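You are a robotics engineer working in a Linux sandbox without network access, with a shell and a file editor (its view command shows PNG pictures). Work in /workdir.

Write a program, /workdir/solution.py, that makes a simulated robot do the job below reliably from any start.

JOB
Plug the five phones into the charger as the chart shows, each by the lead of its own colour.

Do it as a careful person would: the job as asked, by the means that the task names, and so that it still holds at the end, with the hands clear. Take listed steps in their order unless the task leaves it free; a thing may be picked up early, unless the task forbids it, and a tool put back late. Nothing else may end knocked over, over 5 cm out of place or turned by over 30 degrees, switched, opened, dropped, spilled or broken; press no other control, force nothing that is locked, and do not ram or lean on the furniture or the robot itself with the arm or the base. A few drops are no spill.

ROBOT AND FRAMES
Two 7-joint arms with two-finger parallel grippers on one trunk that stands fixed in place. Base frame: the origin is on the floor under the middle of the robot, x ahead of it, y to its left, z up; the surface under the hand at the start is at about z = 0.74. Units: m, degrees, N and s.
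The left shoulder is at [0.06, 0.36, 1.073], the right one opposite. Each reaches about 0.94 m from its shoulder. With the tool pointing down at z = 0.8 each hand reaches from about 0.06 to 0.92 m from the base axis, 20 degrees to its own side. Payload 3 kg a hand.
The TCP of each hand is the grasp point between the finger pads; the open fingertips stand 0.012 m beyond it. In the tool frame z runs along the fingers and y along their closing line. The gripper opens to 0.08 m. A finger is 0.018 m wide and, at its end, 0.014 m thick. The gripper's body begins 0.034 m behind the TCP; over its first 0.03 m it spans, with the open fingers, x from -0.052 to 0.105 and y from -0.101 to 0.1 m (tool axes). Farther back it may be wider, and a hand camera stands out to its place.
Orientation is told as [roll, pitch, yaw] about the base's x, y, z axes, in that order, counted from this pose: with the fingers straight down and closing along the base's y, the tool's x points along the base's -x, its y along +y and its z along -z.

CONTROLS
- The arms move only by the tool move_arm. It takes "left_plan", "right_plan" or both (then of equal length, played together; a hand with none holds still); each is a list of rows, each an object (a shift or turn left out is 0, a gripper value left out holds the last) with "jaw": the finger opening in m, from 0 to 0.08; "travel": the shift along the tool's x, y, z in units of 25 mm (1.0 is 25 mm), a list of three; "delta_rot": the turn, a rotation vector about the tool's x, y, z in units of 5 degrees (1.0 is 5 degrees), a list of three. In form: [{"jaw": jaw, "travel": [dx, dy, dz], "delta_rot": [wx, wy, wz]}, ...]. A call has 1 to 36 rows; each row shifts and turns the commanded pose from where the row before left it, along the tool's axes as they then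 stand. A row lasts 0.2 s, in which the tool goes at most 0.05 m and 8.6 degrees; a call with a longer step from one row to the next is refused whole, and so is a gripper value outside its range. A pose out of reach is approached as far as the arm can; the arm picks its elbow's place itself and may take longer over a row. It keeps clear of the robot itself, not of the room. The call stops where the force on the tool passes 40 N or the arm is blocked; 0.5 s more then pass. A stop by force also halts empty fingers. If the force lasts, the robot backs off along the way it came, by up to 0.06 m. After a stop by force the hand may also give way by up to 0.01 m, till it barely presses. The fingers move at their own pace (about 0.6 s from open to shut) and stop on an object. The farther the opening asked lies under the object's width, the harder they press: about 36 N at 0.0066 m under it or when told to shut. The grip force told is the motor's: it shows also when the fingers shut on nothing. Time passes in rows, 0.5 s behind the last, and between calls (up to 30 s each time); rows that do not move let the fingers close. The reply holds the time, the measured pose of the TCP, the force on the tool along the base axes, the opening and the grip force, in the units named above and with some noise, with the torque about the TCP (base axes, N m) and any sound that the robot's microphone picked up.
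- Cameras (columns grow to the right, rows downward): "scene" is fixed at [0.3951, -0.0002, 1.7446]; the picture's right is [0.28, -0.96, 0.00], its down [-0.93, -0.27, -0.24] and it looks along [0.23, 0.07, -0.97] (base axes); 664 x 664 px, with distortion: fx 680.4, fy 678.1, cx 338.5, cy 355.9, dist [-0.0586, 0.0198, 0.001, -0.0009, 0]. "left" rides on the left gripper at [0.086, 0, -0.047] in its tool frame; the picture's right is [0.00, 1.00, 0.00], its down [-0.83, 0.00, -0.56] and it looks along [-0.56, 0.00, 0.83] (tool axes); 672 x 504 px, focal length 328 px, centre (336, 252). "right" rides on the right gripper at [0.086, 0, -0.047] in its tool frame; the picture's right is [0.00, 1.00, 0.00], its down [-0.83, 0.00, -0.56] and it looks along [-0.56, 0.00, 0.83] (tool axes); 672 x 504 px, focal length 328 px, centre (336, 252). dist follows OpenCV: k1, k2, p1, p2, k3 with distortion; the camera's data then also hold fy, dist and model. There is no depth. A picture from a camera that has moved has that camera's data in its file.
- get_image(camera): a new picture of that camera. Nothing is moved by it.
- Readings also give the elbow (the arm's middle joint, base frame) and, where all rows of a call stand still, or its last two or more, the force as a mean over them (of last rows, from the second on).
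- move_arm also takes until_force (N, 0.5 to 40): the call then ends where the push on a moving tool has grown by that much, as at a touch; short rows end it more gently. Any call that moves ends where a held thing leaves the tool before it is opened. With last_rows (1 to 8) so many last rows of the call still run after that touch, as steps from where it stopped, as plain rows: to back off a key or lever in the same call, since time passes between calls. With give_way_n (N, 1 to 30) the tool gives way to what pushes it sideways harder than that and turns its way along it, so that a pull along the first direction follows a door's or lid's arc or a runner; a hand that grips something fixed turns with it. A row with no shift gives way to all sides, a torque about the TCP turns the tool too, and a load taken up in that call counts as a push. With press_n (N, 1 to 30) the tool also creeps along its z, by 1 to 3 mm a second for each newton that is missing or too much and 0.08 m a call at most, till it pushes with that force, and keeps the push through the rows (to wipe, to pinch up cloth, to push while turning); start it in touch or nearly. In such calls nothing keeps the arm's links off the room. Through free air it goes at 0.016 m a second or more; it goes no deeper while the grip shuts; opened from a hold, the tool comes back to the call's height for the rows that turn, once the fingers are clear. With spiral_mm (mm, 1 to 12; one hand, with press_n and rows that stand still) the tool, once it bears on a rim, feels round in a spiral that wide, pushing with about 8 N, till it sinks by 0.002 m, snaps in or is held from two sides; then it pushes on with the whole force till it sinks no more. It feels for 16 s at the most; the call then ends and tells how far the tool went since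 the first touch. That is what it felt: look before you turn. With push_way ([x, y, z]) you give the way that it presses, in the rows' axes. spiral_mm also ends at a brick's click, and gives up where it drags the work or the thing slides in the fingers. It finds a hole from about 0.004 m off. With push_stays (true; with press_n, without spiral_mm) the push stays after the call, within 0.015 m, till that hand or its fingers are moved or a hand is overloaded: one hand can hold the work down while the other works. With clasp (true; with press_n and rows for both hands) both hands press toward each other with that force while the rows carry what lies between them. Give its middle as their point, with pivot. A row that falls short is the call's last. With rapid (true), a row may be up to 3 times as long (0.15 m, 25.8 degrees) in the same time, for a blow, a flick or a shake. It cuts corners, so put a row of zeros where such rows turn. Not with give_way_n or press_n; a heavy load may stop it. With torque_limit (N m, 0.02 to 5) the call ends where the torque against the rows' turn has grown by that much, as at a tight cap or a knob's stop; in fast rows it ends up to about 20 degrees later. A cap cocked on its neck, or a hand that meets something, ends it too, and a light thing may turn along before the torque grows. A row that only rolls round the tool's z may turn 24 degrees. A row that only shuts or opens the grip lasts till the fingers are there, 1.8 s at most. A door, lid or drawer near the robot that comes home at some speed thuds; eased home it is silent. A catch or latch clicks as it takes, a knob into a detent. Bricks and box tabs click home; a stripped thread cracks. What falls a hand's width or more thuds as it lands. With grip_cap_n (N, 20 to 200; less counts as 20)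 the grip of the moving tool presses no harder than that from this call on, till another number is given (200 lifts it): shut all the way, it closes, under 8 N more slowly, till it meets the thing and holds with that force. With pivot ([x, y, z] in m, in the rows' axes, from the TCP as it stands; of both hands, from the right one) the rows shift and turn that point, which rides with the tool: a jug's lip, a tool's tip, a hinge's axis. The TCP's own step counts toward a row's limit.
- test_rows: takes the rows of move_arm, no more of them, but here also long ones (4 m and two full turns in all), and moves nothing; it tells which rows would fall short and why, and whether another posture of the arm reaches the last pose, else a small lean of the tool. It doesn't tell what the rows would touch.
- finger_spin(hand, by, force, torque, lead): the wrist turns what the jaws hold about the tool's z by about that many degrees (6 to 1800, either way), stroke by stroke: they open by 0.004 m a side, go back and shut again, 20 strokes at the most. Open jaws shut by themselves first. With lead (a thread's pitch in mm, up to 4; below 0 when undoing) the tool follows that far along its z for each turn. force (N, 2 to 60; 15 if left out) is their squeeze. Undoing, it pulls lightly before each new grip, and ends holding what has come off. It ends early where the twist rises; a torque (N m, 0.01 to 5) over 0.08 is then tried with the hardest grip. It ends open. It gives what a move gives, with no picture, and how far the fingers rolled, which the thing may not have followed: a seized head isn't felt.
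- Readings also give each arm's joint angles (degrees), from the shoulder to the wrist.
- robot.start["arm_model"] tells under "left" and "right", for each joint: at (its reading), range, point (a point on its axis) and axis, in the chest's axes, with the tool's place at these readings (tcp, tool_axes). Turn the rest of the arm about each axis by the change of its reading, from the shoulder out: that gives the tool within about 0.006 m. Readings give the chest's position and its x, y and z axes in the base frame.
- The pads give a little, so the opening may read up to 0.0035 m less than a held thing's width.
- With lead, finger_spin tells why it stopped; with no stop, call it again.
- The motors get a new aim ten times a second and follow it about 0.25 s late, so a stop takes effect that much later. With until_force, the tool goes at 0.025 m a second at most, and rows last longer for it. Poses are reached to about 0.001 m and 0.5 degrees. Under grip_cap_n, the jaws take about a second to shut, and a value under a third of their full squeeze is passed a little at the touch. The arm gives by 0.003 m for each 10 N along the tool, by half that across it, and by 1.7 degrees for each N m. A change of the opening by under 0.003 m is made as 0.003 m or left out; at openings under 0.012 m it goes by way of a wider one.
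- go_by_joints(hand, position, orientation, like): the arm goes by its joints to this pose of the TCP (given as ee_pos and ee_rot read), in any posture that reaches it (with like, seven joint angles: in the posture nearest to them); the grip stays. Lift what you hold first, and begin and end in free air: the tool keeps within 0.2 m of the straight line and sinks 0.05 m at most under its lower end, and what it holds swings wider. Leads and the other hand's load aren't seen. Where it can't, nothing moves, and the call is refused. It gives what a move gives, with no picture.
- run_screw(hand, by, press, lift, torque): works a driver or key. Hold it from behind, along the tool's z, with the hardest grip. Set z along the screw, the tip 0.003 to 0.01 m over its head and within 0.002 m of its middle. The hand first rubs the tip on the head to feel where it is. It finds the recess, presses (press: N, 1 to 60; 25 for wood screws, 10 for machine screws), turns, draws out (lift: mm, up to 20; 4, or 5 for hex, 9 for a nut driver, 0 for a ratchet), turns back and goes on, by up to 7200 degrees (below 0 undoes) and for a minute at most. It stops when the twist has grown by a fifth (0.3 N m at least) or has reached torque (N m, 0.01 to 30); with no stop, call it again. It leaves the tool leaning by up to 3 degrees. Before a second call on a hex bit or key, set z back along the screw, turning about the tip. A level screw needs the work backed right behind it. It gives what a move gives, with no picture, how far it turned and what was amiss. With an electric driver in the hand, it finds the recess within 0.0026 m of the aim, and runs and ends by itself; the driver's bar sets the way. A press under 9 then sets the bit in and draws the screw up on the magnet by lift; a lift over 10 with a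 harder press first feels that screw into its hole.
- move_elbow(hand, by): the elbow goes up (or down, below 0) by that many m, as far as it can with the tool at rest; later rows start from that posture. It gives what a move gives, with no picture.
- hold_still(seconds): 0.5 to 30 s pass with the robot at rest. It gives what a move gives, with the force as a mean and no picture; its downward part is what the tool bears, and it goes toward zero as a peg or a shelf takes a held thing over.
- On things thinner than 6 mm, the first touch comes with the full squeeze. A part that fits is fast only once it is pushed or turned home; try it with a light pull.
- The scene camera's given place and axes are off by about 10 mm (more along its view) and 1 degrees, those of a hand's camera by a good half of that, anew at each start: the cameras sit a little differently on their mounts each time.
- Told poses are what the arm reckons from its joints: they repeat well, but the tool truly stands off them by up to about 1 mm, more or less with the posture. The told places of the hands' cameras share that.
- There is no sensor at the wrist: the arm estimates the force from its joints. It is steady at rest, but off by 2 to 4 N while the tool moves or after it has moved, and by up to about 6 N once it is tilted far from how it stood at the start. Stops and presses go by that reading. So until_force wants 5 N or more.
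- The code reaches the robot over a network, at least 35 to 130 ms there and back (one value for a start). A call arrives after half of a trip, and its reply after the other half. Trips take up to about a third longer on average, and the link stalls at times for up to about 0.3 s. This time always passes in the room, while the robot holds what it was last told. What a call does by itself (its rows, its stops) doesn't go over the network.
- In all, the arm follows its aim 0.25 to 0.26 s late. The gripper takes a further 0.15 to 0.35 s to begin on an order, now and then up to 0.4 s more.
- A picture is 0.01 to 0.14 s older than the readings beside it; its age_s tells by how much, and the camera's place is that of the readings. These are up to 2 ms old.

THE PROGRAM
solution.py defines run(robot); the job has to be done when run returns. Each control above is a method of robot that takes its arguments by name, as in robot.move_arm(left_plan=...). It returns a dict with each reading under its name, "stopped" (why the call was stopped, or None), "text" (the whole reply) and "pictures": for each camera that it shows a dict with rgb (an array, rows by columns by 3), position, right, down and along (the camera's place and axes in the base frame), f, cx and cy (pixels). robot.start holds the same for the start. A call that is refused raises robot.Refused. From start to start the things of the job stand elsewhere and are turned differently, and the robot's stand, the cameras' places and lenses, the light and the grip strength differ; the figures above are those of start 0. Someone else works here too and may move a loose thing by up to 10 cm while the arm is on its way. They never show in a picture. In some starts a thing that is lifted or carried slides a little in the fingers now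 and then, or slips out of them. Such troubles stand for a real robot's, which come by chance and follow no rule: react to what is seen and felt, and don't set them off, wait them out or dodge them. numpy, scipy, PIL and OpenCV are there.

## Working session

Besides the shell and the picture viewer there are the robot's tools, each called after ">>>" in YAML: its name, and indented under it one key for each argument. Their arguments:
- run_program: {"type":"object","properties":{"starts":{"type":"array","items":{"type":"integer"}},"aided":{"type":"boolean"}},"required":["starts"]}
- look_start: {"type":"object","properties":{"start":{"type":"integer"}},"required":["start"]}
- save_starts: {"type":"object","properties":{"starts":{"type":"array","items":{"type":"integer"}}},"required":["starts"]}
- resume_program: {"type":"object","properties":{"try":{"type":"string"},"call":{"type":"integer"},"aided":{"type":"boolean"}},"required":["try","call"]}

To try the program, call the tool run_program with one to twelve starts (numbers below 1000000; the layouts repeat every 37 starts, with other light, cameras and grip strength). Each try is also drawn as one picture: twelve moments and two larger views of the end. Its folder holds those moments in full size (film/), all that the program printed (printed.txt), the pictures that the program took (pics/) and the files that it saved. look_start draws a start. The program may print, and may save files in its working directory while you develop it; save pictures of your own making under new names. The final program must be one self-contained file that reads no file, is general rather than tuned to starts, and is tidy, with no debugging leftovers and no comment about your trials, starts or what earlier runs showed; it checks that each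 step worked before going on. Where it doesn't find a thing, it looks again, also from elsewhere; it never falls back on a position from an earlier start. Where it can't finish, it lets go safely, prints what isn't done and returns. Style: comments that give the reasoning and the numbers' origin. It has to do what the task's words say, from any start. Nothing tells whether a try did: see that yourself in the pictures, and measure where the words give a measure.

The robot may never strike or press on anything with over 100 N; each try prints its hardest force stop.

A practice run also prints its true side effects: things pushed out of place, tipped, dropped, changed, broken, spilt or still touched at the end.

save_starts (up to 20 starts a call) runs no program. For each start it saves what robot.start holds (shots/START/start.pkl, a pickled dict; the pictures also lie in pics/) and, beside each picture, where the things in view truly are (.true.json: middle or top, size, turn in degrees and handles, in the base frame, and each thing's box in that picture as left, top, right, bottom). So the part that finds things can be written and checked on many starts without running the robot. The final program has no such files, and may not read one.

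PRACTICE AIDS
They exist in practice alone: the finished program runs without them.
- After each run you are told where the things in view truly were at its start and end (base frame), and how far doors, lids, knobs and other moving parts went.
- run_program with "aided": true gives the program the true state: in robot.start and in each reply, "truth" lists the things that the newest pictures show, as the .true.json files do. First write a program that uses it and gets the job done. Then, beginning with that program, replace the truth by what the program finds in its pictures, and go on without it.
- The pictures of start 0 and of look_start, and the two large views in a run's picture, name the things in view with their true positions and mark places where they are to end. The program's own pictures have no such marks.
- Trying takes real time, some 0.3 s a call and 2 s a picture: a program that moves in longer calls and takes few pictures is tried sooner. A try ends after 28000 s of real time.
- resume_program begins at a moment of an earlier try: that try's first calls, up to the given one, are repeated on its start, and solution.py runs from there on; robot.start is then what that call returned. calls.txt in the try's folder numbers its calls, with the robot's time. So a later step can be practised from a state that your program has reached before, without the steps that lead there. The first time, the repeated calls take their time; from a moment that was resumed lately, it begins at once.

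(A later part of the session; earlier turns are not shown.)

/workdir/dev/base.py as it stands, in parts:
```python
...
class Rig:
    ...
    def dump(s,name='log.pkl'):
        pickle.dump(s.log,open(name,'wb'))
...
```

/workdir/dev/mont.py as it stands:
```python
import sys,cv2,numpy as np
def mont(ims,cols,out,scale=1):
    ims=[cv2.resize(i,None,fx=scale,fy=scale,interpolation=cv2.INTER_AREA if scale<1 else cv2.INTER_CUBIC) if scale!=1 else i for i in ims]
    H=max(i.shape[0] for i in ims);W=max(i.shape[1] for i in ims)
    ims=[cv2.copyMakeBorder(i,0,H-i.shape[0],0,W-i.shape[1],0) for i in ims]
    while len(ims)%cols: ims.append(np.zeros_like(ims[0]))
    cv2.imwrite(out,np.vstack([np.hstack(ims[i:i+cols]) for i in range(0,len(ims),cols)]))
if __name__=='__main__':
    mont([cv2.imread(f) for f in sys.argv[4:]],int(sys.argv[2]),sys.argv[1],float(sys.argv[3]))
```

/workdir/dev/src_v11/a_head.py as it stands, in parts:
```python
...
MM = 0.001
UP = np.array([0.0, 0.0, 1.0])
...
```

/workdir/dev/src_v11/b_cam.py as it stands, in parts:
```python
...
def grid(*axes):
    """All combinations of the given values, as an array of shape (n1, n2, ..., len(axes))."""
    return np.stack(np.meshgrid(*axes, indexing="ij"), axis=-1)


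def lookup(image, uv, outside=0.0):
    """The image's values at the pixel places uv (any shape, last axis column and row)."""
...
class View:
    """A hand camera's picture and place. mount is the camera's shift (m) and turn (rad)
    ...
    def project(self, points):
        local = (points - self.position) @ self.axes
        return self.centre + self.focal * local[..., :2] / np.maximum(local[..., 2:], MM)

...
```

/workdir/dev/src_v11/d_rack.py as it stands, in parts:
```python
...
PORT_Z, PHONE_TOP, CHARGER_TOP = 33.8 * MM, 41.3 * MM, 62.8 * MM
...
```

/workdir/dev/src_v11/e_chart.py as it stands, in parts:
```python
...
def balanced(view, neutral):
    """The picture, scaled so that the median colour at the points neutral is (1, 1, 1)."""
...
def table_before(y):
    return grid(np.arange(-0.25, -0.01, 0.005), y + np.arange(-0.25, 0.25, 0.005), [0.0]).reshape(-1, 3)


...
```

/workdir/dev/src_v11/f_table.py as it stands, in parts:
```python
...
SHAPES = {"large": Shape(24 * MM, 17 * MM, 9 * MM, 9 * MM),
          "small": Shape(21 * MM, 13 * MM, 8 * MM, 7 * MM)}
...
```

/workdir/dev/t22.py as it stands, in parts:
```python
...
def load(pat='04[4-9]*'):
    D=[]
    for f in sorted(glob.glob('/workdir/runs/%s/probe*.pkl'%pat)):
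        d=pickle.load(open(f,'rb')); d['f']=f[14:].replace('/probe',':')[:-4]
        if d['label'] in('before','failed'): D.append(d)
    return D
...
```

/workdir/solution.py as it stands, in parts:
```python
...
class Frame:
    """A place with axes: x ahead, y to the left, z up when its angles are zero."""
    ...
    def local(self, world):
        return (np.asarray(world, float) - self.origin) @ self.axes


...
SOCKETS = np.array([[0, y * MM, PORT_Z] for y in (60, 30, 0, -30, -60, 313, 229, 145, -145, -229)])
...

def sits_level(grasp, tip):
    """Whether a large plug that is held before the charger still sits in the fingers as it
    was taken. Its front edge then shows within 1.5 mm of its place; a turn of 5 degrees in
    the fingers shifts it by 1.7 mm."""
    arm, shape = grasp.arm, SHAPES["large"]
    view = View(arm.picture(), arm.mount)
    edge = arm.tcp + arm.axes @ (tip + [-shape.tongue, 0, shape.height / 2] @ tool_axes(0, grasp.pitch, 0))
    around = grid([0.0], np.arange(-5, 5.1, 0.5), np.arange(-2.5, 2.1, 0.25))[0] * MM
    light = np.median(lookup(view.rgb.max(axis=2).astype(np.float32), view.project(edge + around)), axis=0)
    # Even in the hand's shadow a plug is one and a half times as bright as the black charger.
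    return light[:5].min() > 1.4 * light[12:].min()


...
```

View /workdir/v/a.png

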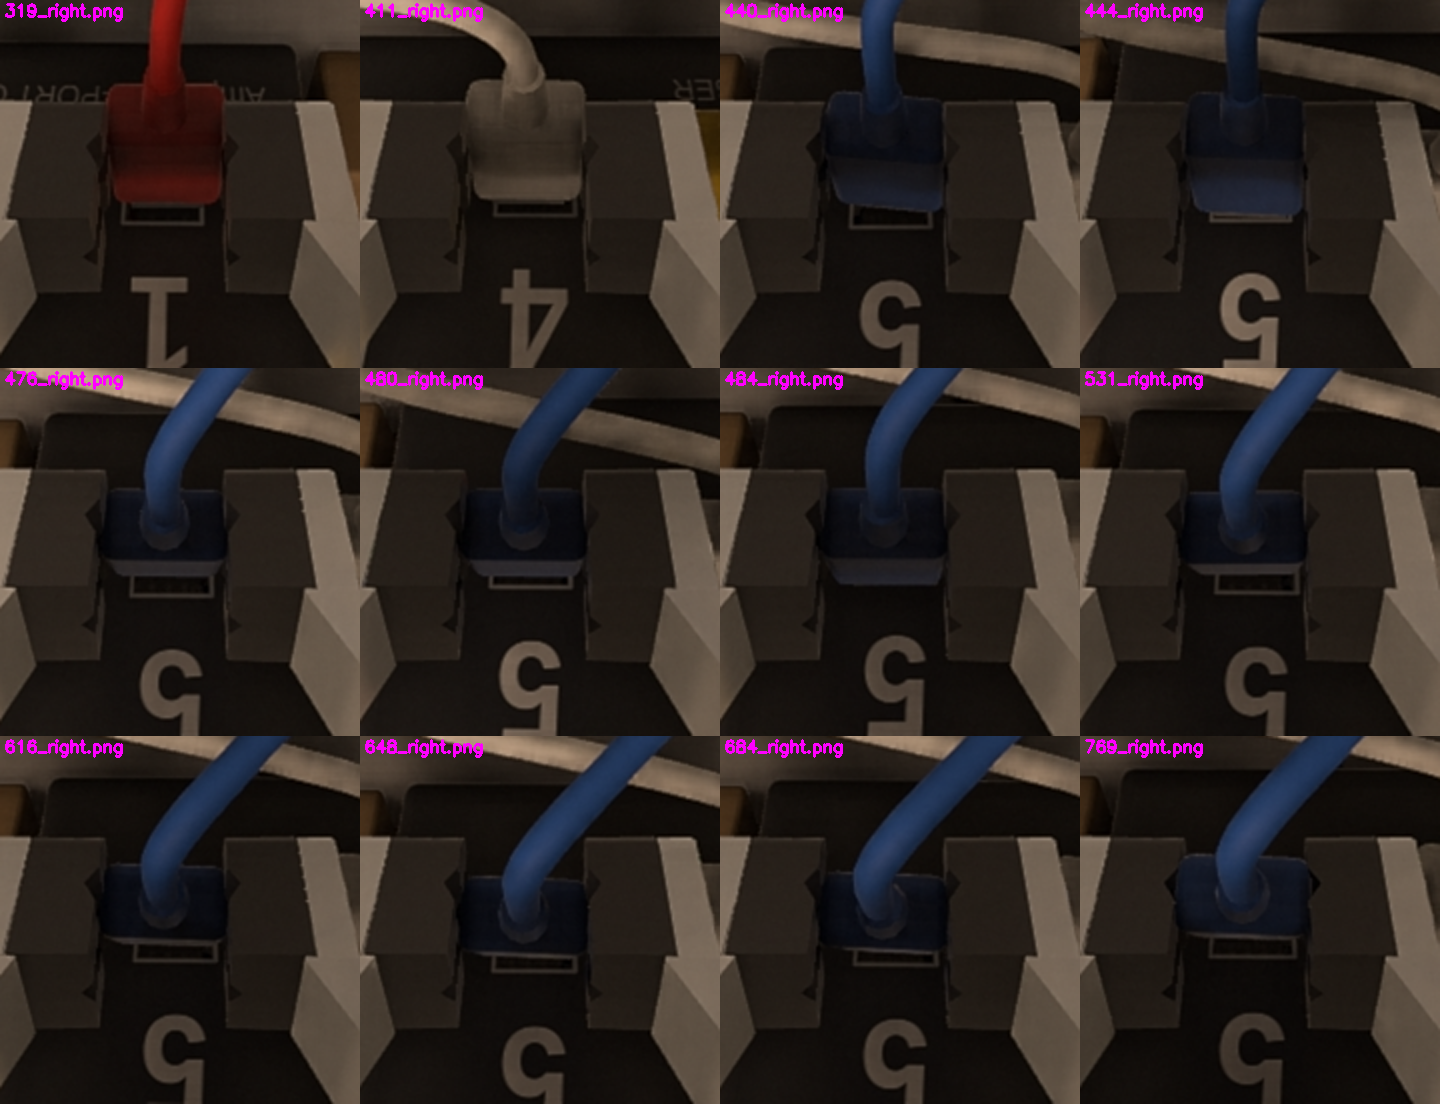

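```bash
cd /workdir; for f in xh x25 x31 x26 x27 x30 z_probe; do echo "#### $f"; cat dev/$f.py | cut -c1-220; done; cat dev/lg.py | cut -c1-200
```

```text
#### xh

def restore(robot, folder, seated):
    st=pickle.load(open('/workdir/runs/%s/state.pkl'%folder,'rb'))
    arms=[Arm(robot,h) for h in SIDE] if 'arm_model' in robot.start else None
    if arms is None:
        s0=pickle.load(open('/workdir/shots/0/start.pkl','rb'))
        for k in ('arm_model','chest position','chest axes'): robot.start.setdefault(k,s0[k])
        arms=[Arm(robot,h) for h in SIDE]
    r=robot.hold_still(seconds=0.5)
    for a in arms:
        a.mount=st['mounts'][a.hand]; a.frame=Frame(*st['frames'][a.hand]); a.reply=r
    job=Job(arms,st['sockets']); job.seated=set(seated)
    return job
def shot(arm,name):
    v=View(arm.picture(),arm.mount); cv2.imwrite(name+'.png',v.rgb[...,::-1]); pickle.dump((v.picture,arm.mount),open(name+'.pkl','wb')); return v
def tru(arm,name):
    r=arm.robot.get_image(camera='scene')
    r2=arm.robot.get_image(camera=arm.hand)
    for t in r2.get('truth',[])+r.get('truth',[]):
        if t['name']==name: return {k:v for k,v in t.items() if k not in('name','box','size')}
def force(arm):
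    arm.reply=arm.robot.hold_still(seconds=0.6); return np.array(arm.reply[arm.hand+'_wrist_force'])
def pick(job,key,height=None):
    job.survey(*SURVEYS[0]); plug=job.plugs[key]; socket=job.sockets[key]
    g=job.grasps(plug,job.table,job.arms).on_body(socket); arm=g.arm
    plug,table=job.look_closely(arm,plug,g.frame)
    g=job.grasps(plug,table,[arm]).on_body(socket)
    if height: g=g._replace(height=height)
    print('take',job.take(g),g.pitch,g.height,arm.gap)
    held=(plug.frame.origin + SHAPES[plug.kind].height / 2 * UP - arm.tcp) @ arm.axes * [1, 0, 1]
    job.lift(plug,g)
    return arm,plug,g,held
def rel(arm,home): return np.round((arm.tcp-home)/MM,1).tolist()
def shove(arm,home,extra=14):
    x=arm.tcp[0]
    st=arm.move((np.r_[home[0]+extra*MM,arm.tcp[1:]],arm.axes),step=0.002,until_force=28,rest=0)
    print(' shove',rel(arm,home),np.round(arm.reply[arm.hand+'_wrist_force']),arm.heard('snap'),arm.heard('pop'),(st or '')[:60]); return arm.heard('snap')
def F(arm): return np.round(arm.reply[arm.hand+'_wrist_force']).astype(int).tolist()
#### x25
import glob
def setup(robot):
    t=robot.start['clock']
    d='/workdir/runs/'+min(FOLDERS,key=lambda f:min(abs(t-x) for x in FOLDERS[f])); print(d,t)
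    L=[l for l in open(d+'/log.txt') if l.startswith('== survey') and int(l.split()[-1])<t+8]
    return restore(robot,d.split('/')[-1],eval(''.join(L[-1].split()[3:-2])))
def tilt_now(job,arm):
    t=[t for t in arm.robot.get_image(camera=arm.hand).get('truth',[]) if t['name']=='%s %s plug'%(job.cur.colour,job.cur.kind)]
    return t and (t[0]['tilt'],((arm.frame.local(t[0]['centre'])-arm.tcp)/MM).round().tolist())
#### x31
FOLDERS={'061_start97':[0]}
def TT(arm,names=('yellow',)):
    T=arm.robot.get_image(camera=arm.hand).get('truth',[])
    return ' '.join('%s:%d/%d/%.0f'%(t['name'][0],t['yaw']+90,t['tilt']-90,arm.frame.local(t['centre'])[0]/MM+6.8) for t in T if t['name'] in ['%s large plug'%n for n in names])
_ph=Job.press_home
def ph(self,s):
    r=_ph(self,s); print(s,round(r/MM,1),TT(self.arms[1],COLOURS) if s<5 else ''); return r
Job.press_home=ph
def run(robot):
    job=setup(robot); job.press_all()
#### x26
def run(robot):
    job=setup(robot)
    for _ in range(NMOVES):
        job.survey(*SURVEYS[0]); m=job.choose() if len(job.seated)<10 else None
        if not m: break
        job.handle(*m)
    print('\n'.join(LOG))
NMOVES=3
#### x27
def push_home(self,g,socket,tip,away):
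    arm=g.arm
    for tilt,y,z in ((0,0,0),(0,0,2)):
        touch,axes=at_socket(socket,tip,g.pitch-tilt); aim=touch+np.array([0,y,z])*MM
        arm.move((aim-[4*MM,0,0],axes),step=0.001,rest=2); print('  before',((arm.tcp-touch)/MM).round(1),F(arm),tilt_now(self,arm))
        st=arm.move((aim+[0.012,0,0],axes),step=0.0007,rest=0,until_force=9)
        print((tilt,y,z),((arm.tcp-touch)/MM).round(1),arm.heard('snap'),F(arm),tilt_now(self,arm))
        arm.move((np.r_[aim[0]-4*MM,arm.tcp[1:]],axes),step=0.003)
    return False
Job.push_home=push_home
_app=Job.approach
def approach(self,arm,touch,axes,offsets):
    print('  above',((arm.tcp-touch)/MM).round(1),tilt_now(self,arm))
    return _app(self,arm,touch,axes,offsets)
Job.approach=approach
NMOVES=4
#### x30

FOLDERS={'059_start245':[0]}
def T(arm,name):
    t=[t for t in arm.robot.get_image(camera=arm.hand).get('truth',[]) if t['name']==name]
    if not t: return None
    t=t[0]; return 'tilt %s yaw %s ft %s rel %s'%(t['tilt'],t['yaw'],np.round(1e3*(np.array(t['foot_top_z'])-0.74)),((arm.frame.local(t['centre'])-arm.tcp)/MM).round().tolist())
def run(robot):
    job=setup(robot); job.survey(*SURVEYS[0])
    key=('blue','large'); name='blue large plug'; plug=job.plugs[key]; socket=job.sockets[key]
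    g=job.grasps(plug,job.table,job.arms).on_body(socket); arm=g.arm
    plug,table=job.look_closely(arm,plug,g.frame); shot(arm,'near'); print('table',T(arm,name))
    g=job.grasps(plug,table,[arm]).on_body(socket); print(g[2:])
    for top,bottom,jaw in ((6.5,4.4,16.5),(6.0,1.2,16.5),(6.0,1.2,15),(4.4,1.2,16)):
        tcp,axes=tool_pose(g.frame,g.pitch,top*MM)
        arm.move((tcp+0.03*UP,axes),jaw=g.opening,rest=2); arm.move((tcp,axes),step=0.003,until_force=12)
        print('==',top,bottom,jaw,rel(arm,tcp),T(arm,name))
        arm.grip(jaw*MM); print(' light',arm.gap,arm.reply[arm.hand+'_grasp_force'],T(arm,name)); shot(arm,'light%s_%s'%(top,jaw))
        st=arm.shift((bottom-top)*MM*UP,step=0.001,until_force=18); print(' down',rel(arm,tcp),F(arm),bool(st),arm.gap,arm.reply[arm.hand+'_grasp_force'],T(arm,name))
        arm.grip(0); print(' shut',arm.gap,T(arm,name)); shot(arm,'shut%s_%s'%(top,jaw))
        arm.shift([0,0,0],jaw=g.opening,rest=5); print(' open',T(arm,name)); arm.shift(0.03*UP,step=0.005)
#### z_probe

NP=[0]
def probe(job,arm,label):
    plug=job.cur
    r=arm.robot.get_image(camera=arm.hand); pic=r['pictures'][arm.hand]
    pic=dict(pic,position=arm.frame.local(pic['position']),**{k:pic[k]@arm.frame.axes for k in('right','down','along')},tcp=arm.tcp,tool_axes=arm.axes,gap=arm.gap)
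    t=[t for t in r.get('truth',[]) if t['name']=='%s %s plug'%(plug.colour,plug.kind)]
    t=t[0] if t else None
    if t:
        c=arm.frame.local(t['centre']); 
        log('  probe',label,'tilt',t['tilt'],'yaw',t['yaw'],'rel',(c-arm.tcp)/MM,'ft',round(1000*(t['foot_top_z'][1]-t['foot_top_z'][0])),'z',round(c[2]*1e3,1),'F',np.round(arm.reply[arm.hand+'_wrist_force']))
    else: log('  probe',label,'none')
    if 0: pickle.dump(dict(pic=pic,mount=arm.mount,truth=t,label=label,colour=plug.colour,kind=plug.kind,tip=getattr(job,'curtip',None),frame=(arm.frame.origin,arm.frame.yaw),grasp=tuple(job.curg[2:]) if job.curg else No
_look,_take,_insert,_push=Job.look_closely,Job.take,Job.insert,Job.push_home
def look_closely(self,arm,plug,around):
    r=_look(self,arm,plug,around); self.cur=r[0]; self.curg=None; self.curtip=None
    if self.cur.kind=='large': probe(self,arm,'table')
    return r
def take(self,g,flatten):
    r=_take(self,g,flatten); self.curg=g
    return r
def insert(self,plug,g,tip):
    self.curtip=tip
    if g.height==HIGH: probe(self,g.arm,'lifted')
    return _insert(self,plug,g,tip)
def push_home(self,g,socket,tip,away):
    r=_push(self,g,socket,tip,away)
    if not r: probe(self,g.arm,'failed')
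    return r
Job.look_closely,Job.take,Job.insert,Job.push_home=look_closely,take,insert,push_home
import sys,re
# compact log: one line per move; -q leaves out plain successes
def nums(l): return [float(x) for x in re.findall(r'-?\d+\.?\d*(?:e-?\d+)?',l)]
def lines(d):
    out=[];cur=''
    for l in open(d+'/log.txt'):
        l=l.strip(); w=l.split(); n=nums(l)
        if l.startswith('== survey'): out.append(cur); cur='#%s '%w[2]
        elif w[0] in('red','green','blue','white','yellow'): cur+='%s%s %d,%d,%d %s%s%s '%(w[0][0],w[1][0].upper(),n[0]*1e3,n[1]*1e3,n[2],'L' if 'left' in l else 'R','' if 'True' in l else ' WAIT',' c
        elif w[0]=='near':
            if n[3]<0.8: cur+='near%s%.2f '%(w[1][0],n[3])
        elif w[0]=='grasp': cur+='%s%s p%d%s%s%s '%('D' if 'True' in l else 'MOVE','' if n[5]>0.005 else 'cord@%d,%d'%(n[0]*1e3,n[1]*1e3),n[3],' high' if n[4]>3 else '',' t%d'%n[2] if abs(n[2])>1 and 
        elif w[0]=='down':
            if 'TOUCH' in l: cur+='TOUCH%.1f '%n[2]
        elif w[0]=='gap':
            if not(0.0115<n[0]<0.0125 or 0.0155<n[0]<0.0166): cur+='gap%.1f '%(n[0]*1e3)
        elif w[0]=='pushed': cur+=('' if n[0]==0==n[1]==n[2] else '(%g,%g,%g)'%(n[0],n[1],n[2]))+('OK%.0f '%n[3] if 'True' in l else 'no%.0f '%n[3])
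        elif w[0]=='put': cur+='->%d,%d,%d '%(n[0]*1e3,n[1]*1e3,n[2])
        elif w[0]=='pressed': cur+='%d:%.0f%s '%(n[0],n[1],'SNAP' if 'True' in l else '')
        elif w[0]=='caught': cur+='caught%.0f '%n[0]
        else: cur+='['+l+'] '
    return [x for x in out+[cur] if x]
if __name__=='__main__':
    for d in sys.argv[1:]:
        if d.startswith('-'): continue
        L=lines(d)
        if '-q' in sys.argv: L=[re.sub(r'^#\d+ (\w\w) \S+ [LR] D p-?\d+ (high |t-?\d+ |c\S+ )*OK\d+ $',r'\1',x) for x in L]
        print(d[5:]+': '+' | '.join(x.strip() for x in L))
```

```bash
cd /workdir/dev; cat > t33.py <<'EOF'
from lib import *
import json
TOLD=np.array([[0,1,0],[-0.83,0,-0.56],[-0.56,0,0.83]]).T; TOLD/=np.linalg.norm(TOLD,axis=0)
PORTC=('red','green','yellow','white','blue')
def inhand(d):
    st=pickle.load(open(d+'/state.pkl','rb')); prev=False
    fs=sorted(glob.glob(d+'/pics/*_left.json')+glob.glob(d+'/pics/*_right.json'),key=lambda f:int(f.split('/')[-1].split('_')[0]))
    for f in fs:
        hand=f.split('_')[-1][:-5]; fr=Frame(*st['frames'][hand])
        j=json.load(open(f)); pos=fr.local(j['position'])
        if pos[2]>0.09: prev=False; continue
        pic=dict(j,position=pos,**{k:np.array(j[k])@fr.axes for k in('right','down','along')})
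        ax=np.column_stack([pic[k] for k in('right','down','along')])@TOLD.T
        u,_,vt=np.linalg.svd(ax); ax=u@vt
        tcp=pos-ax@[0.086,0,-0.047]
        if abs(tcp[1])>0.07: continue
        pic.update(tool_axes=ax,tcp=tcp,gap=0.016,rgb=cv2.imread(f[:-5]+'.png')[...,::-1].copy())
        s=int(np.argmin(abs(SOCKETS[:5,1]-tcp[1])))
        yield dict(name=f[14:-5].replace('/pics',''),pic=pic,mount=st['mounts'][hand],socket=s,first=not prev); prev=True
if __name__=='__main__':
    D=[]
    for d in sorted(glob.glob('/workdir/runs/05[4-9]_*')+glob.glob('/workdir/runs/061_*')+glob.glob('/workdir/runs/066_*')+glob.glob('/workdir/runs/072_*')):
        if os.path.exists(d+'/state.pkl') and 'sits_level' in open(d+'/solution.py').read() and 'def probe' not in open(d+'/solution.py').read(): D+=list(inhand(d))
    for a,b in zip(D,D[1:]+[dict(first=True)]): a['only']=a['first'] and b['first']
    print(len(D),sum(x['first'] for x in D),sum(x['only'] for x in D)); pickle.dump(D,open('/tmp/inhand.pkl','wb'))
    rng=np.random.default_rng(0); F=[x for x in D if x['only']]
    ims=[cv2.resize(F[i]['pic']['rgb'][335:475,276:396,::-1],None,fx=1.5,fy=1.5,interpolation=cv2.INTER_CUBIC) for i in rng.permutation(len(F))[:32]]
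    mont(ims,8,'/workdir/v/a.png')
    print(json.load(open(glob.glob('/workdir/shots/0/pics/*left.true.json')[0]))[:3])
EOF
python3 t33.py
```

```text
246 206 187Traceback (most recent call last):
  File "/workdir/dev/t33.py", line 29, in <module>
    print(json.load(open(glob.glob('/workdir/shots/0/pics/*left.true.json')[0]))[:3])
          ~~~~~~~~~~~~~~~~~~~~~~~~~~~~~~~~~~~~~~~~~~~~~~~~~~~~~~~~~~~~~~~~~~~~~~^^^^
KeyError: slice(None, 3, None)
```

View /workdir/v/a.png

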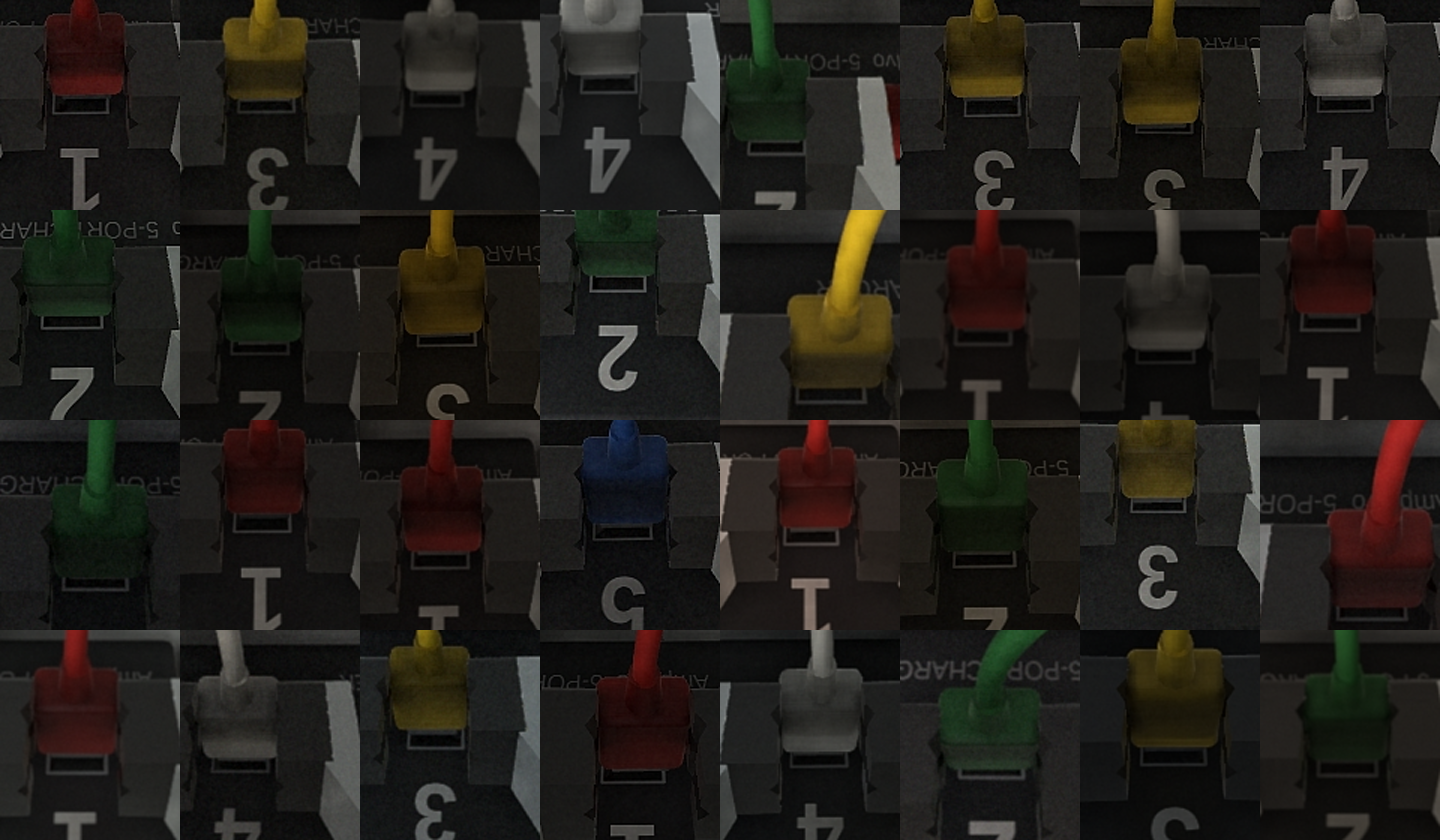

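```bash
cd /workdir/dev; cat > pose.py <<'EOF'
PAINT = {"red": (2, -1, -1), "yellow": (0.6, 0.4, -1), "green": (-1, 2, -1), "blue": (-1, -1, 2), "white": (1, 1, 1)}
RAD=1.5*MM
def likeness(view, colour):
    rgb = balanced(view, table_before(view.position[1]))
    like = rgb @ np.float32(PAINT[colour])
    return cv2.morphologyEx(like, cv2.MORPH_OPEN, np.ones((5, 1)))
def held_pose(view, colour, middle, dbg=False):
    """middle: nominal centre of a level plug pointing along x."""
    shape = SHAPES["large"]
    like = likeness(view, colour)
    # level: plug's own value near the place where every pose covers
    zs=grid([0.0], np.r_[-6,-5,-4,4,5,6], np.arange(-6, 9, 0.5)).reshape(-1,3)*MM
    vals=lookup(like, view.project(middle+zs))
    back=np.percentile(lookup(like, view.project(middle+grid([0.025], np.arange(-6,6.1), np.arange(0,10.0)).reshape(-1,3)*[1,MM,MM])),30)
    top=np.percentile(vals,60)
    mask=np.clip((like-back)/max(top-back,1e-3)/0.75,0,1).astype(np.float32)
    poses = grid(np.arange(-24, 31, 1.5), np.arange(-30, 31, 3.0), np.arange(-5, 9, 0.4)).reshape(-1, 3)
    turns = Rotation.from_euler("xy", poses[:, 1::-1], degrees=True).as_matrix()
    corners = grid([-1, 1], np.r_[-6,-5,-4,4,5,6] / 8.5, [-1, 1]).transpose(1,0,2,3).reshape(6, 4, 3) * (np.array(shape[:3]) / 2 - [RAD,0,RAD])
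    pts = middle + np.einsum("nij,abj->nabi", turns, corners) + poses[:, 2, None, None, None] * MM * UP
    uv = view.project(pts)
    px = view.focal*MM / np.linalg.norm(middle - view.position)
    score = 0
    for sign in (-1, 1):
        k = (sign * uv[..., 1]).argmax(axis=2)
        edge = np.take_along_axis(uv, k[..., None, None], 2)[:, :, 0]
        for off, w in ((-1.0,1),(-0.4,1),(0.4,-1),(1.0,-1)):
            score = score + w * lookup(mask, edge + [0, sign * px * (RAD/MM + off)]).mean(axis=1) / 4
    score = score - 0.02*(np.maximum(poses[:,0]-8,0)/15)**2
    near = score > score.max() - 0.015
    i=score.argmax(); near&=abs(poses[:,0]-poses[i,0])<6
    p=poses[near].mean(axis=0)
    return (p, score.max(), mask, top, back) if dbg else (p, score.max())
EOF
cat > t34.py <<'EOF'
from t33 import *
exec(open('pose.py').read())
D=pickle.load(open('/tmp/inhand.pkl','rb'))
def est(x):
    v=View(x['pic'],x['mount']); mid=np.array([-0.025,x['pic']['tcp'][1],PORT_Z]); 
    return v,mid,held_pose(v,PORTC[x['socket']],mid,True)
def draw(x):
    v,mid,(p,s,mask,top,back)=est(x); c=v.project(mid).astype(int); S=2
    im=np.clip(v.rgb[...,::-1]*1.8,0,255).astype(np.uint8); im=cv2.copyMakeBorder(im,0,80,0,0,0)
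    x0,y0=c[0]-45,c[1]-50; im=cv2.resize(im[y0:y0+100,x0:x0+90],None,fx=S,fy=S,interpolation=cv2.INTER_CUBIC)
    R=Rotation.from_euler('xy',[p[1],p[0]],degrees=True).as_matrix()
    for a in (-1,1):
        for b in (-1,1):
            q=v.project(mid+p[2]*MM*UP+np.array([[a*12,y,b*4.5] for y in(-8.5,8.5)])*MM@R.T); q=((q-[x0,y0]+.5)*S).astype(int)
            cv2.line(im,tuple(q[0]),tuple(q[1]),(255,0,255) if a<0 else (255,255,0),1)
    cv2.putText(im,'%d %d %.1f s%.2f'%(*p,s),(2,12),0,0.45,(255,255,255),1); cv2.putText(im,x['name'].replace('start',''),(2,195),0,0.4,(255,255,255),1)
    return im
if __name__=='__main__':
    F=[x for x in D if x['only']]; E=[est(x)[2] for x in F]
    P=np.array([e[0] for e in E]); S=np.array([e[1] for e in E]); tip=P[:,2]-21*np.sin(np.radians(P[:,0]))
    for s in range(5):
        k=np.array([x['socket']==s for x in F]); print(PORTC[s],k.sum(),*[n+str(np.percentile(a[k],[0,10,50,90,100]).round(1 if n!='score' else 2)) for n,a in (('pitch',P[:,0]),('roll',P[:,1]),('tip',tip),('score',S))])
    bad=np.argsort(-(abs(P[:,0]-np.median(P[:,0]))/3+abs(P[:,1])/3+abs(tip-np.median(tip))))[:24]
    mont([draw(F[i]) for i in bad]+[draw(F[i]) for i in np.argsort(S)[:8]],8,'/workdir/v/a.png')
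EOF
time python3 t34.py
```

```text
red 37 pitch[-3.8 -3.2 -2.2 -1.5  1.5] roll[-1.5  0.   0.   0.   3. ] tip[-0.3  0.1  0.7  1.3  1.7] score[0.66 0.77 0.84 0.88 0.9 ]
green 39 pitch[-7.5 -3.  -1.5  0.   3. ] roll[-1.5  0.   0.   0.   3. ] tip[-0.3 -0.1  0.7  1.5  2.9] score[0.6  0.63 0.78 0.86 0.9 ]
yellow 41 pitch[-6.8 -3.8 -1.5 -0.8  0.8] roll[-1.5  0.   0.   0.   3. ] tip[-0.6  0.1  0.7  2.1  3.1] score[0.65 0.74 0.84 0.9  0.91]
white 33 pitch[-9.8 -4.9 -3.  -1.5  1.5] roll[-2.   0.   0.   1.   1.5] tip[-0.2  0.2  1.7  2.2  9.8] score[0.73 0.77 0.85 0.88 0.9 ]
blue 37 pitch[-21.9  -4.5  -2.2  -0.9  15. ] roll[-26.6   0.    0.    0.2   2. ] tip[-1.7  0.2  0.9  1.7 16.2] score[0.33 0.72 0.83 0.9  0.91]
real	0m24.438s
user	0m23.572s
sys	0m1.827s
```

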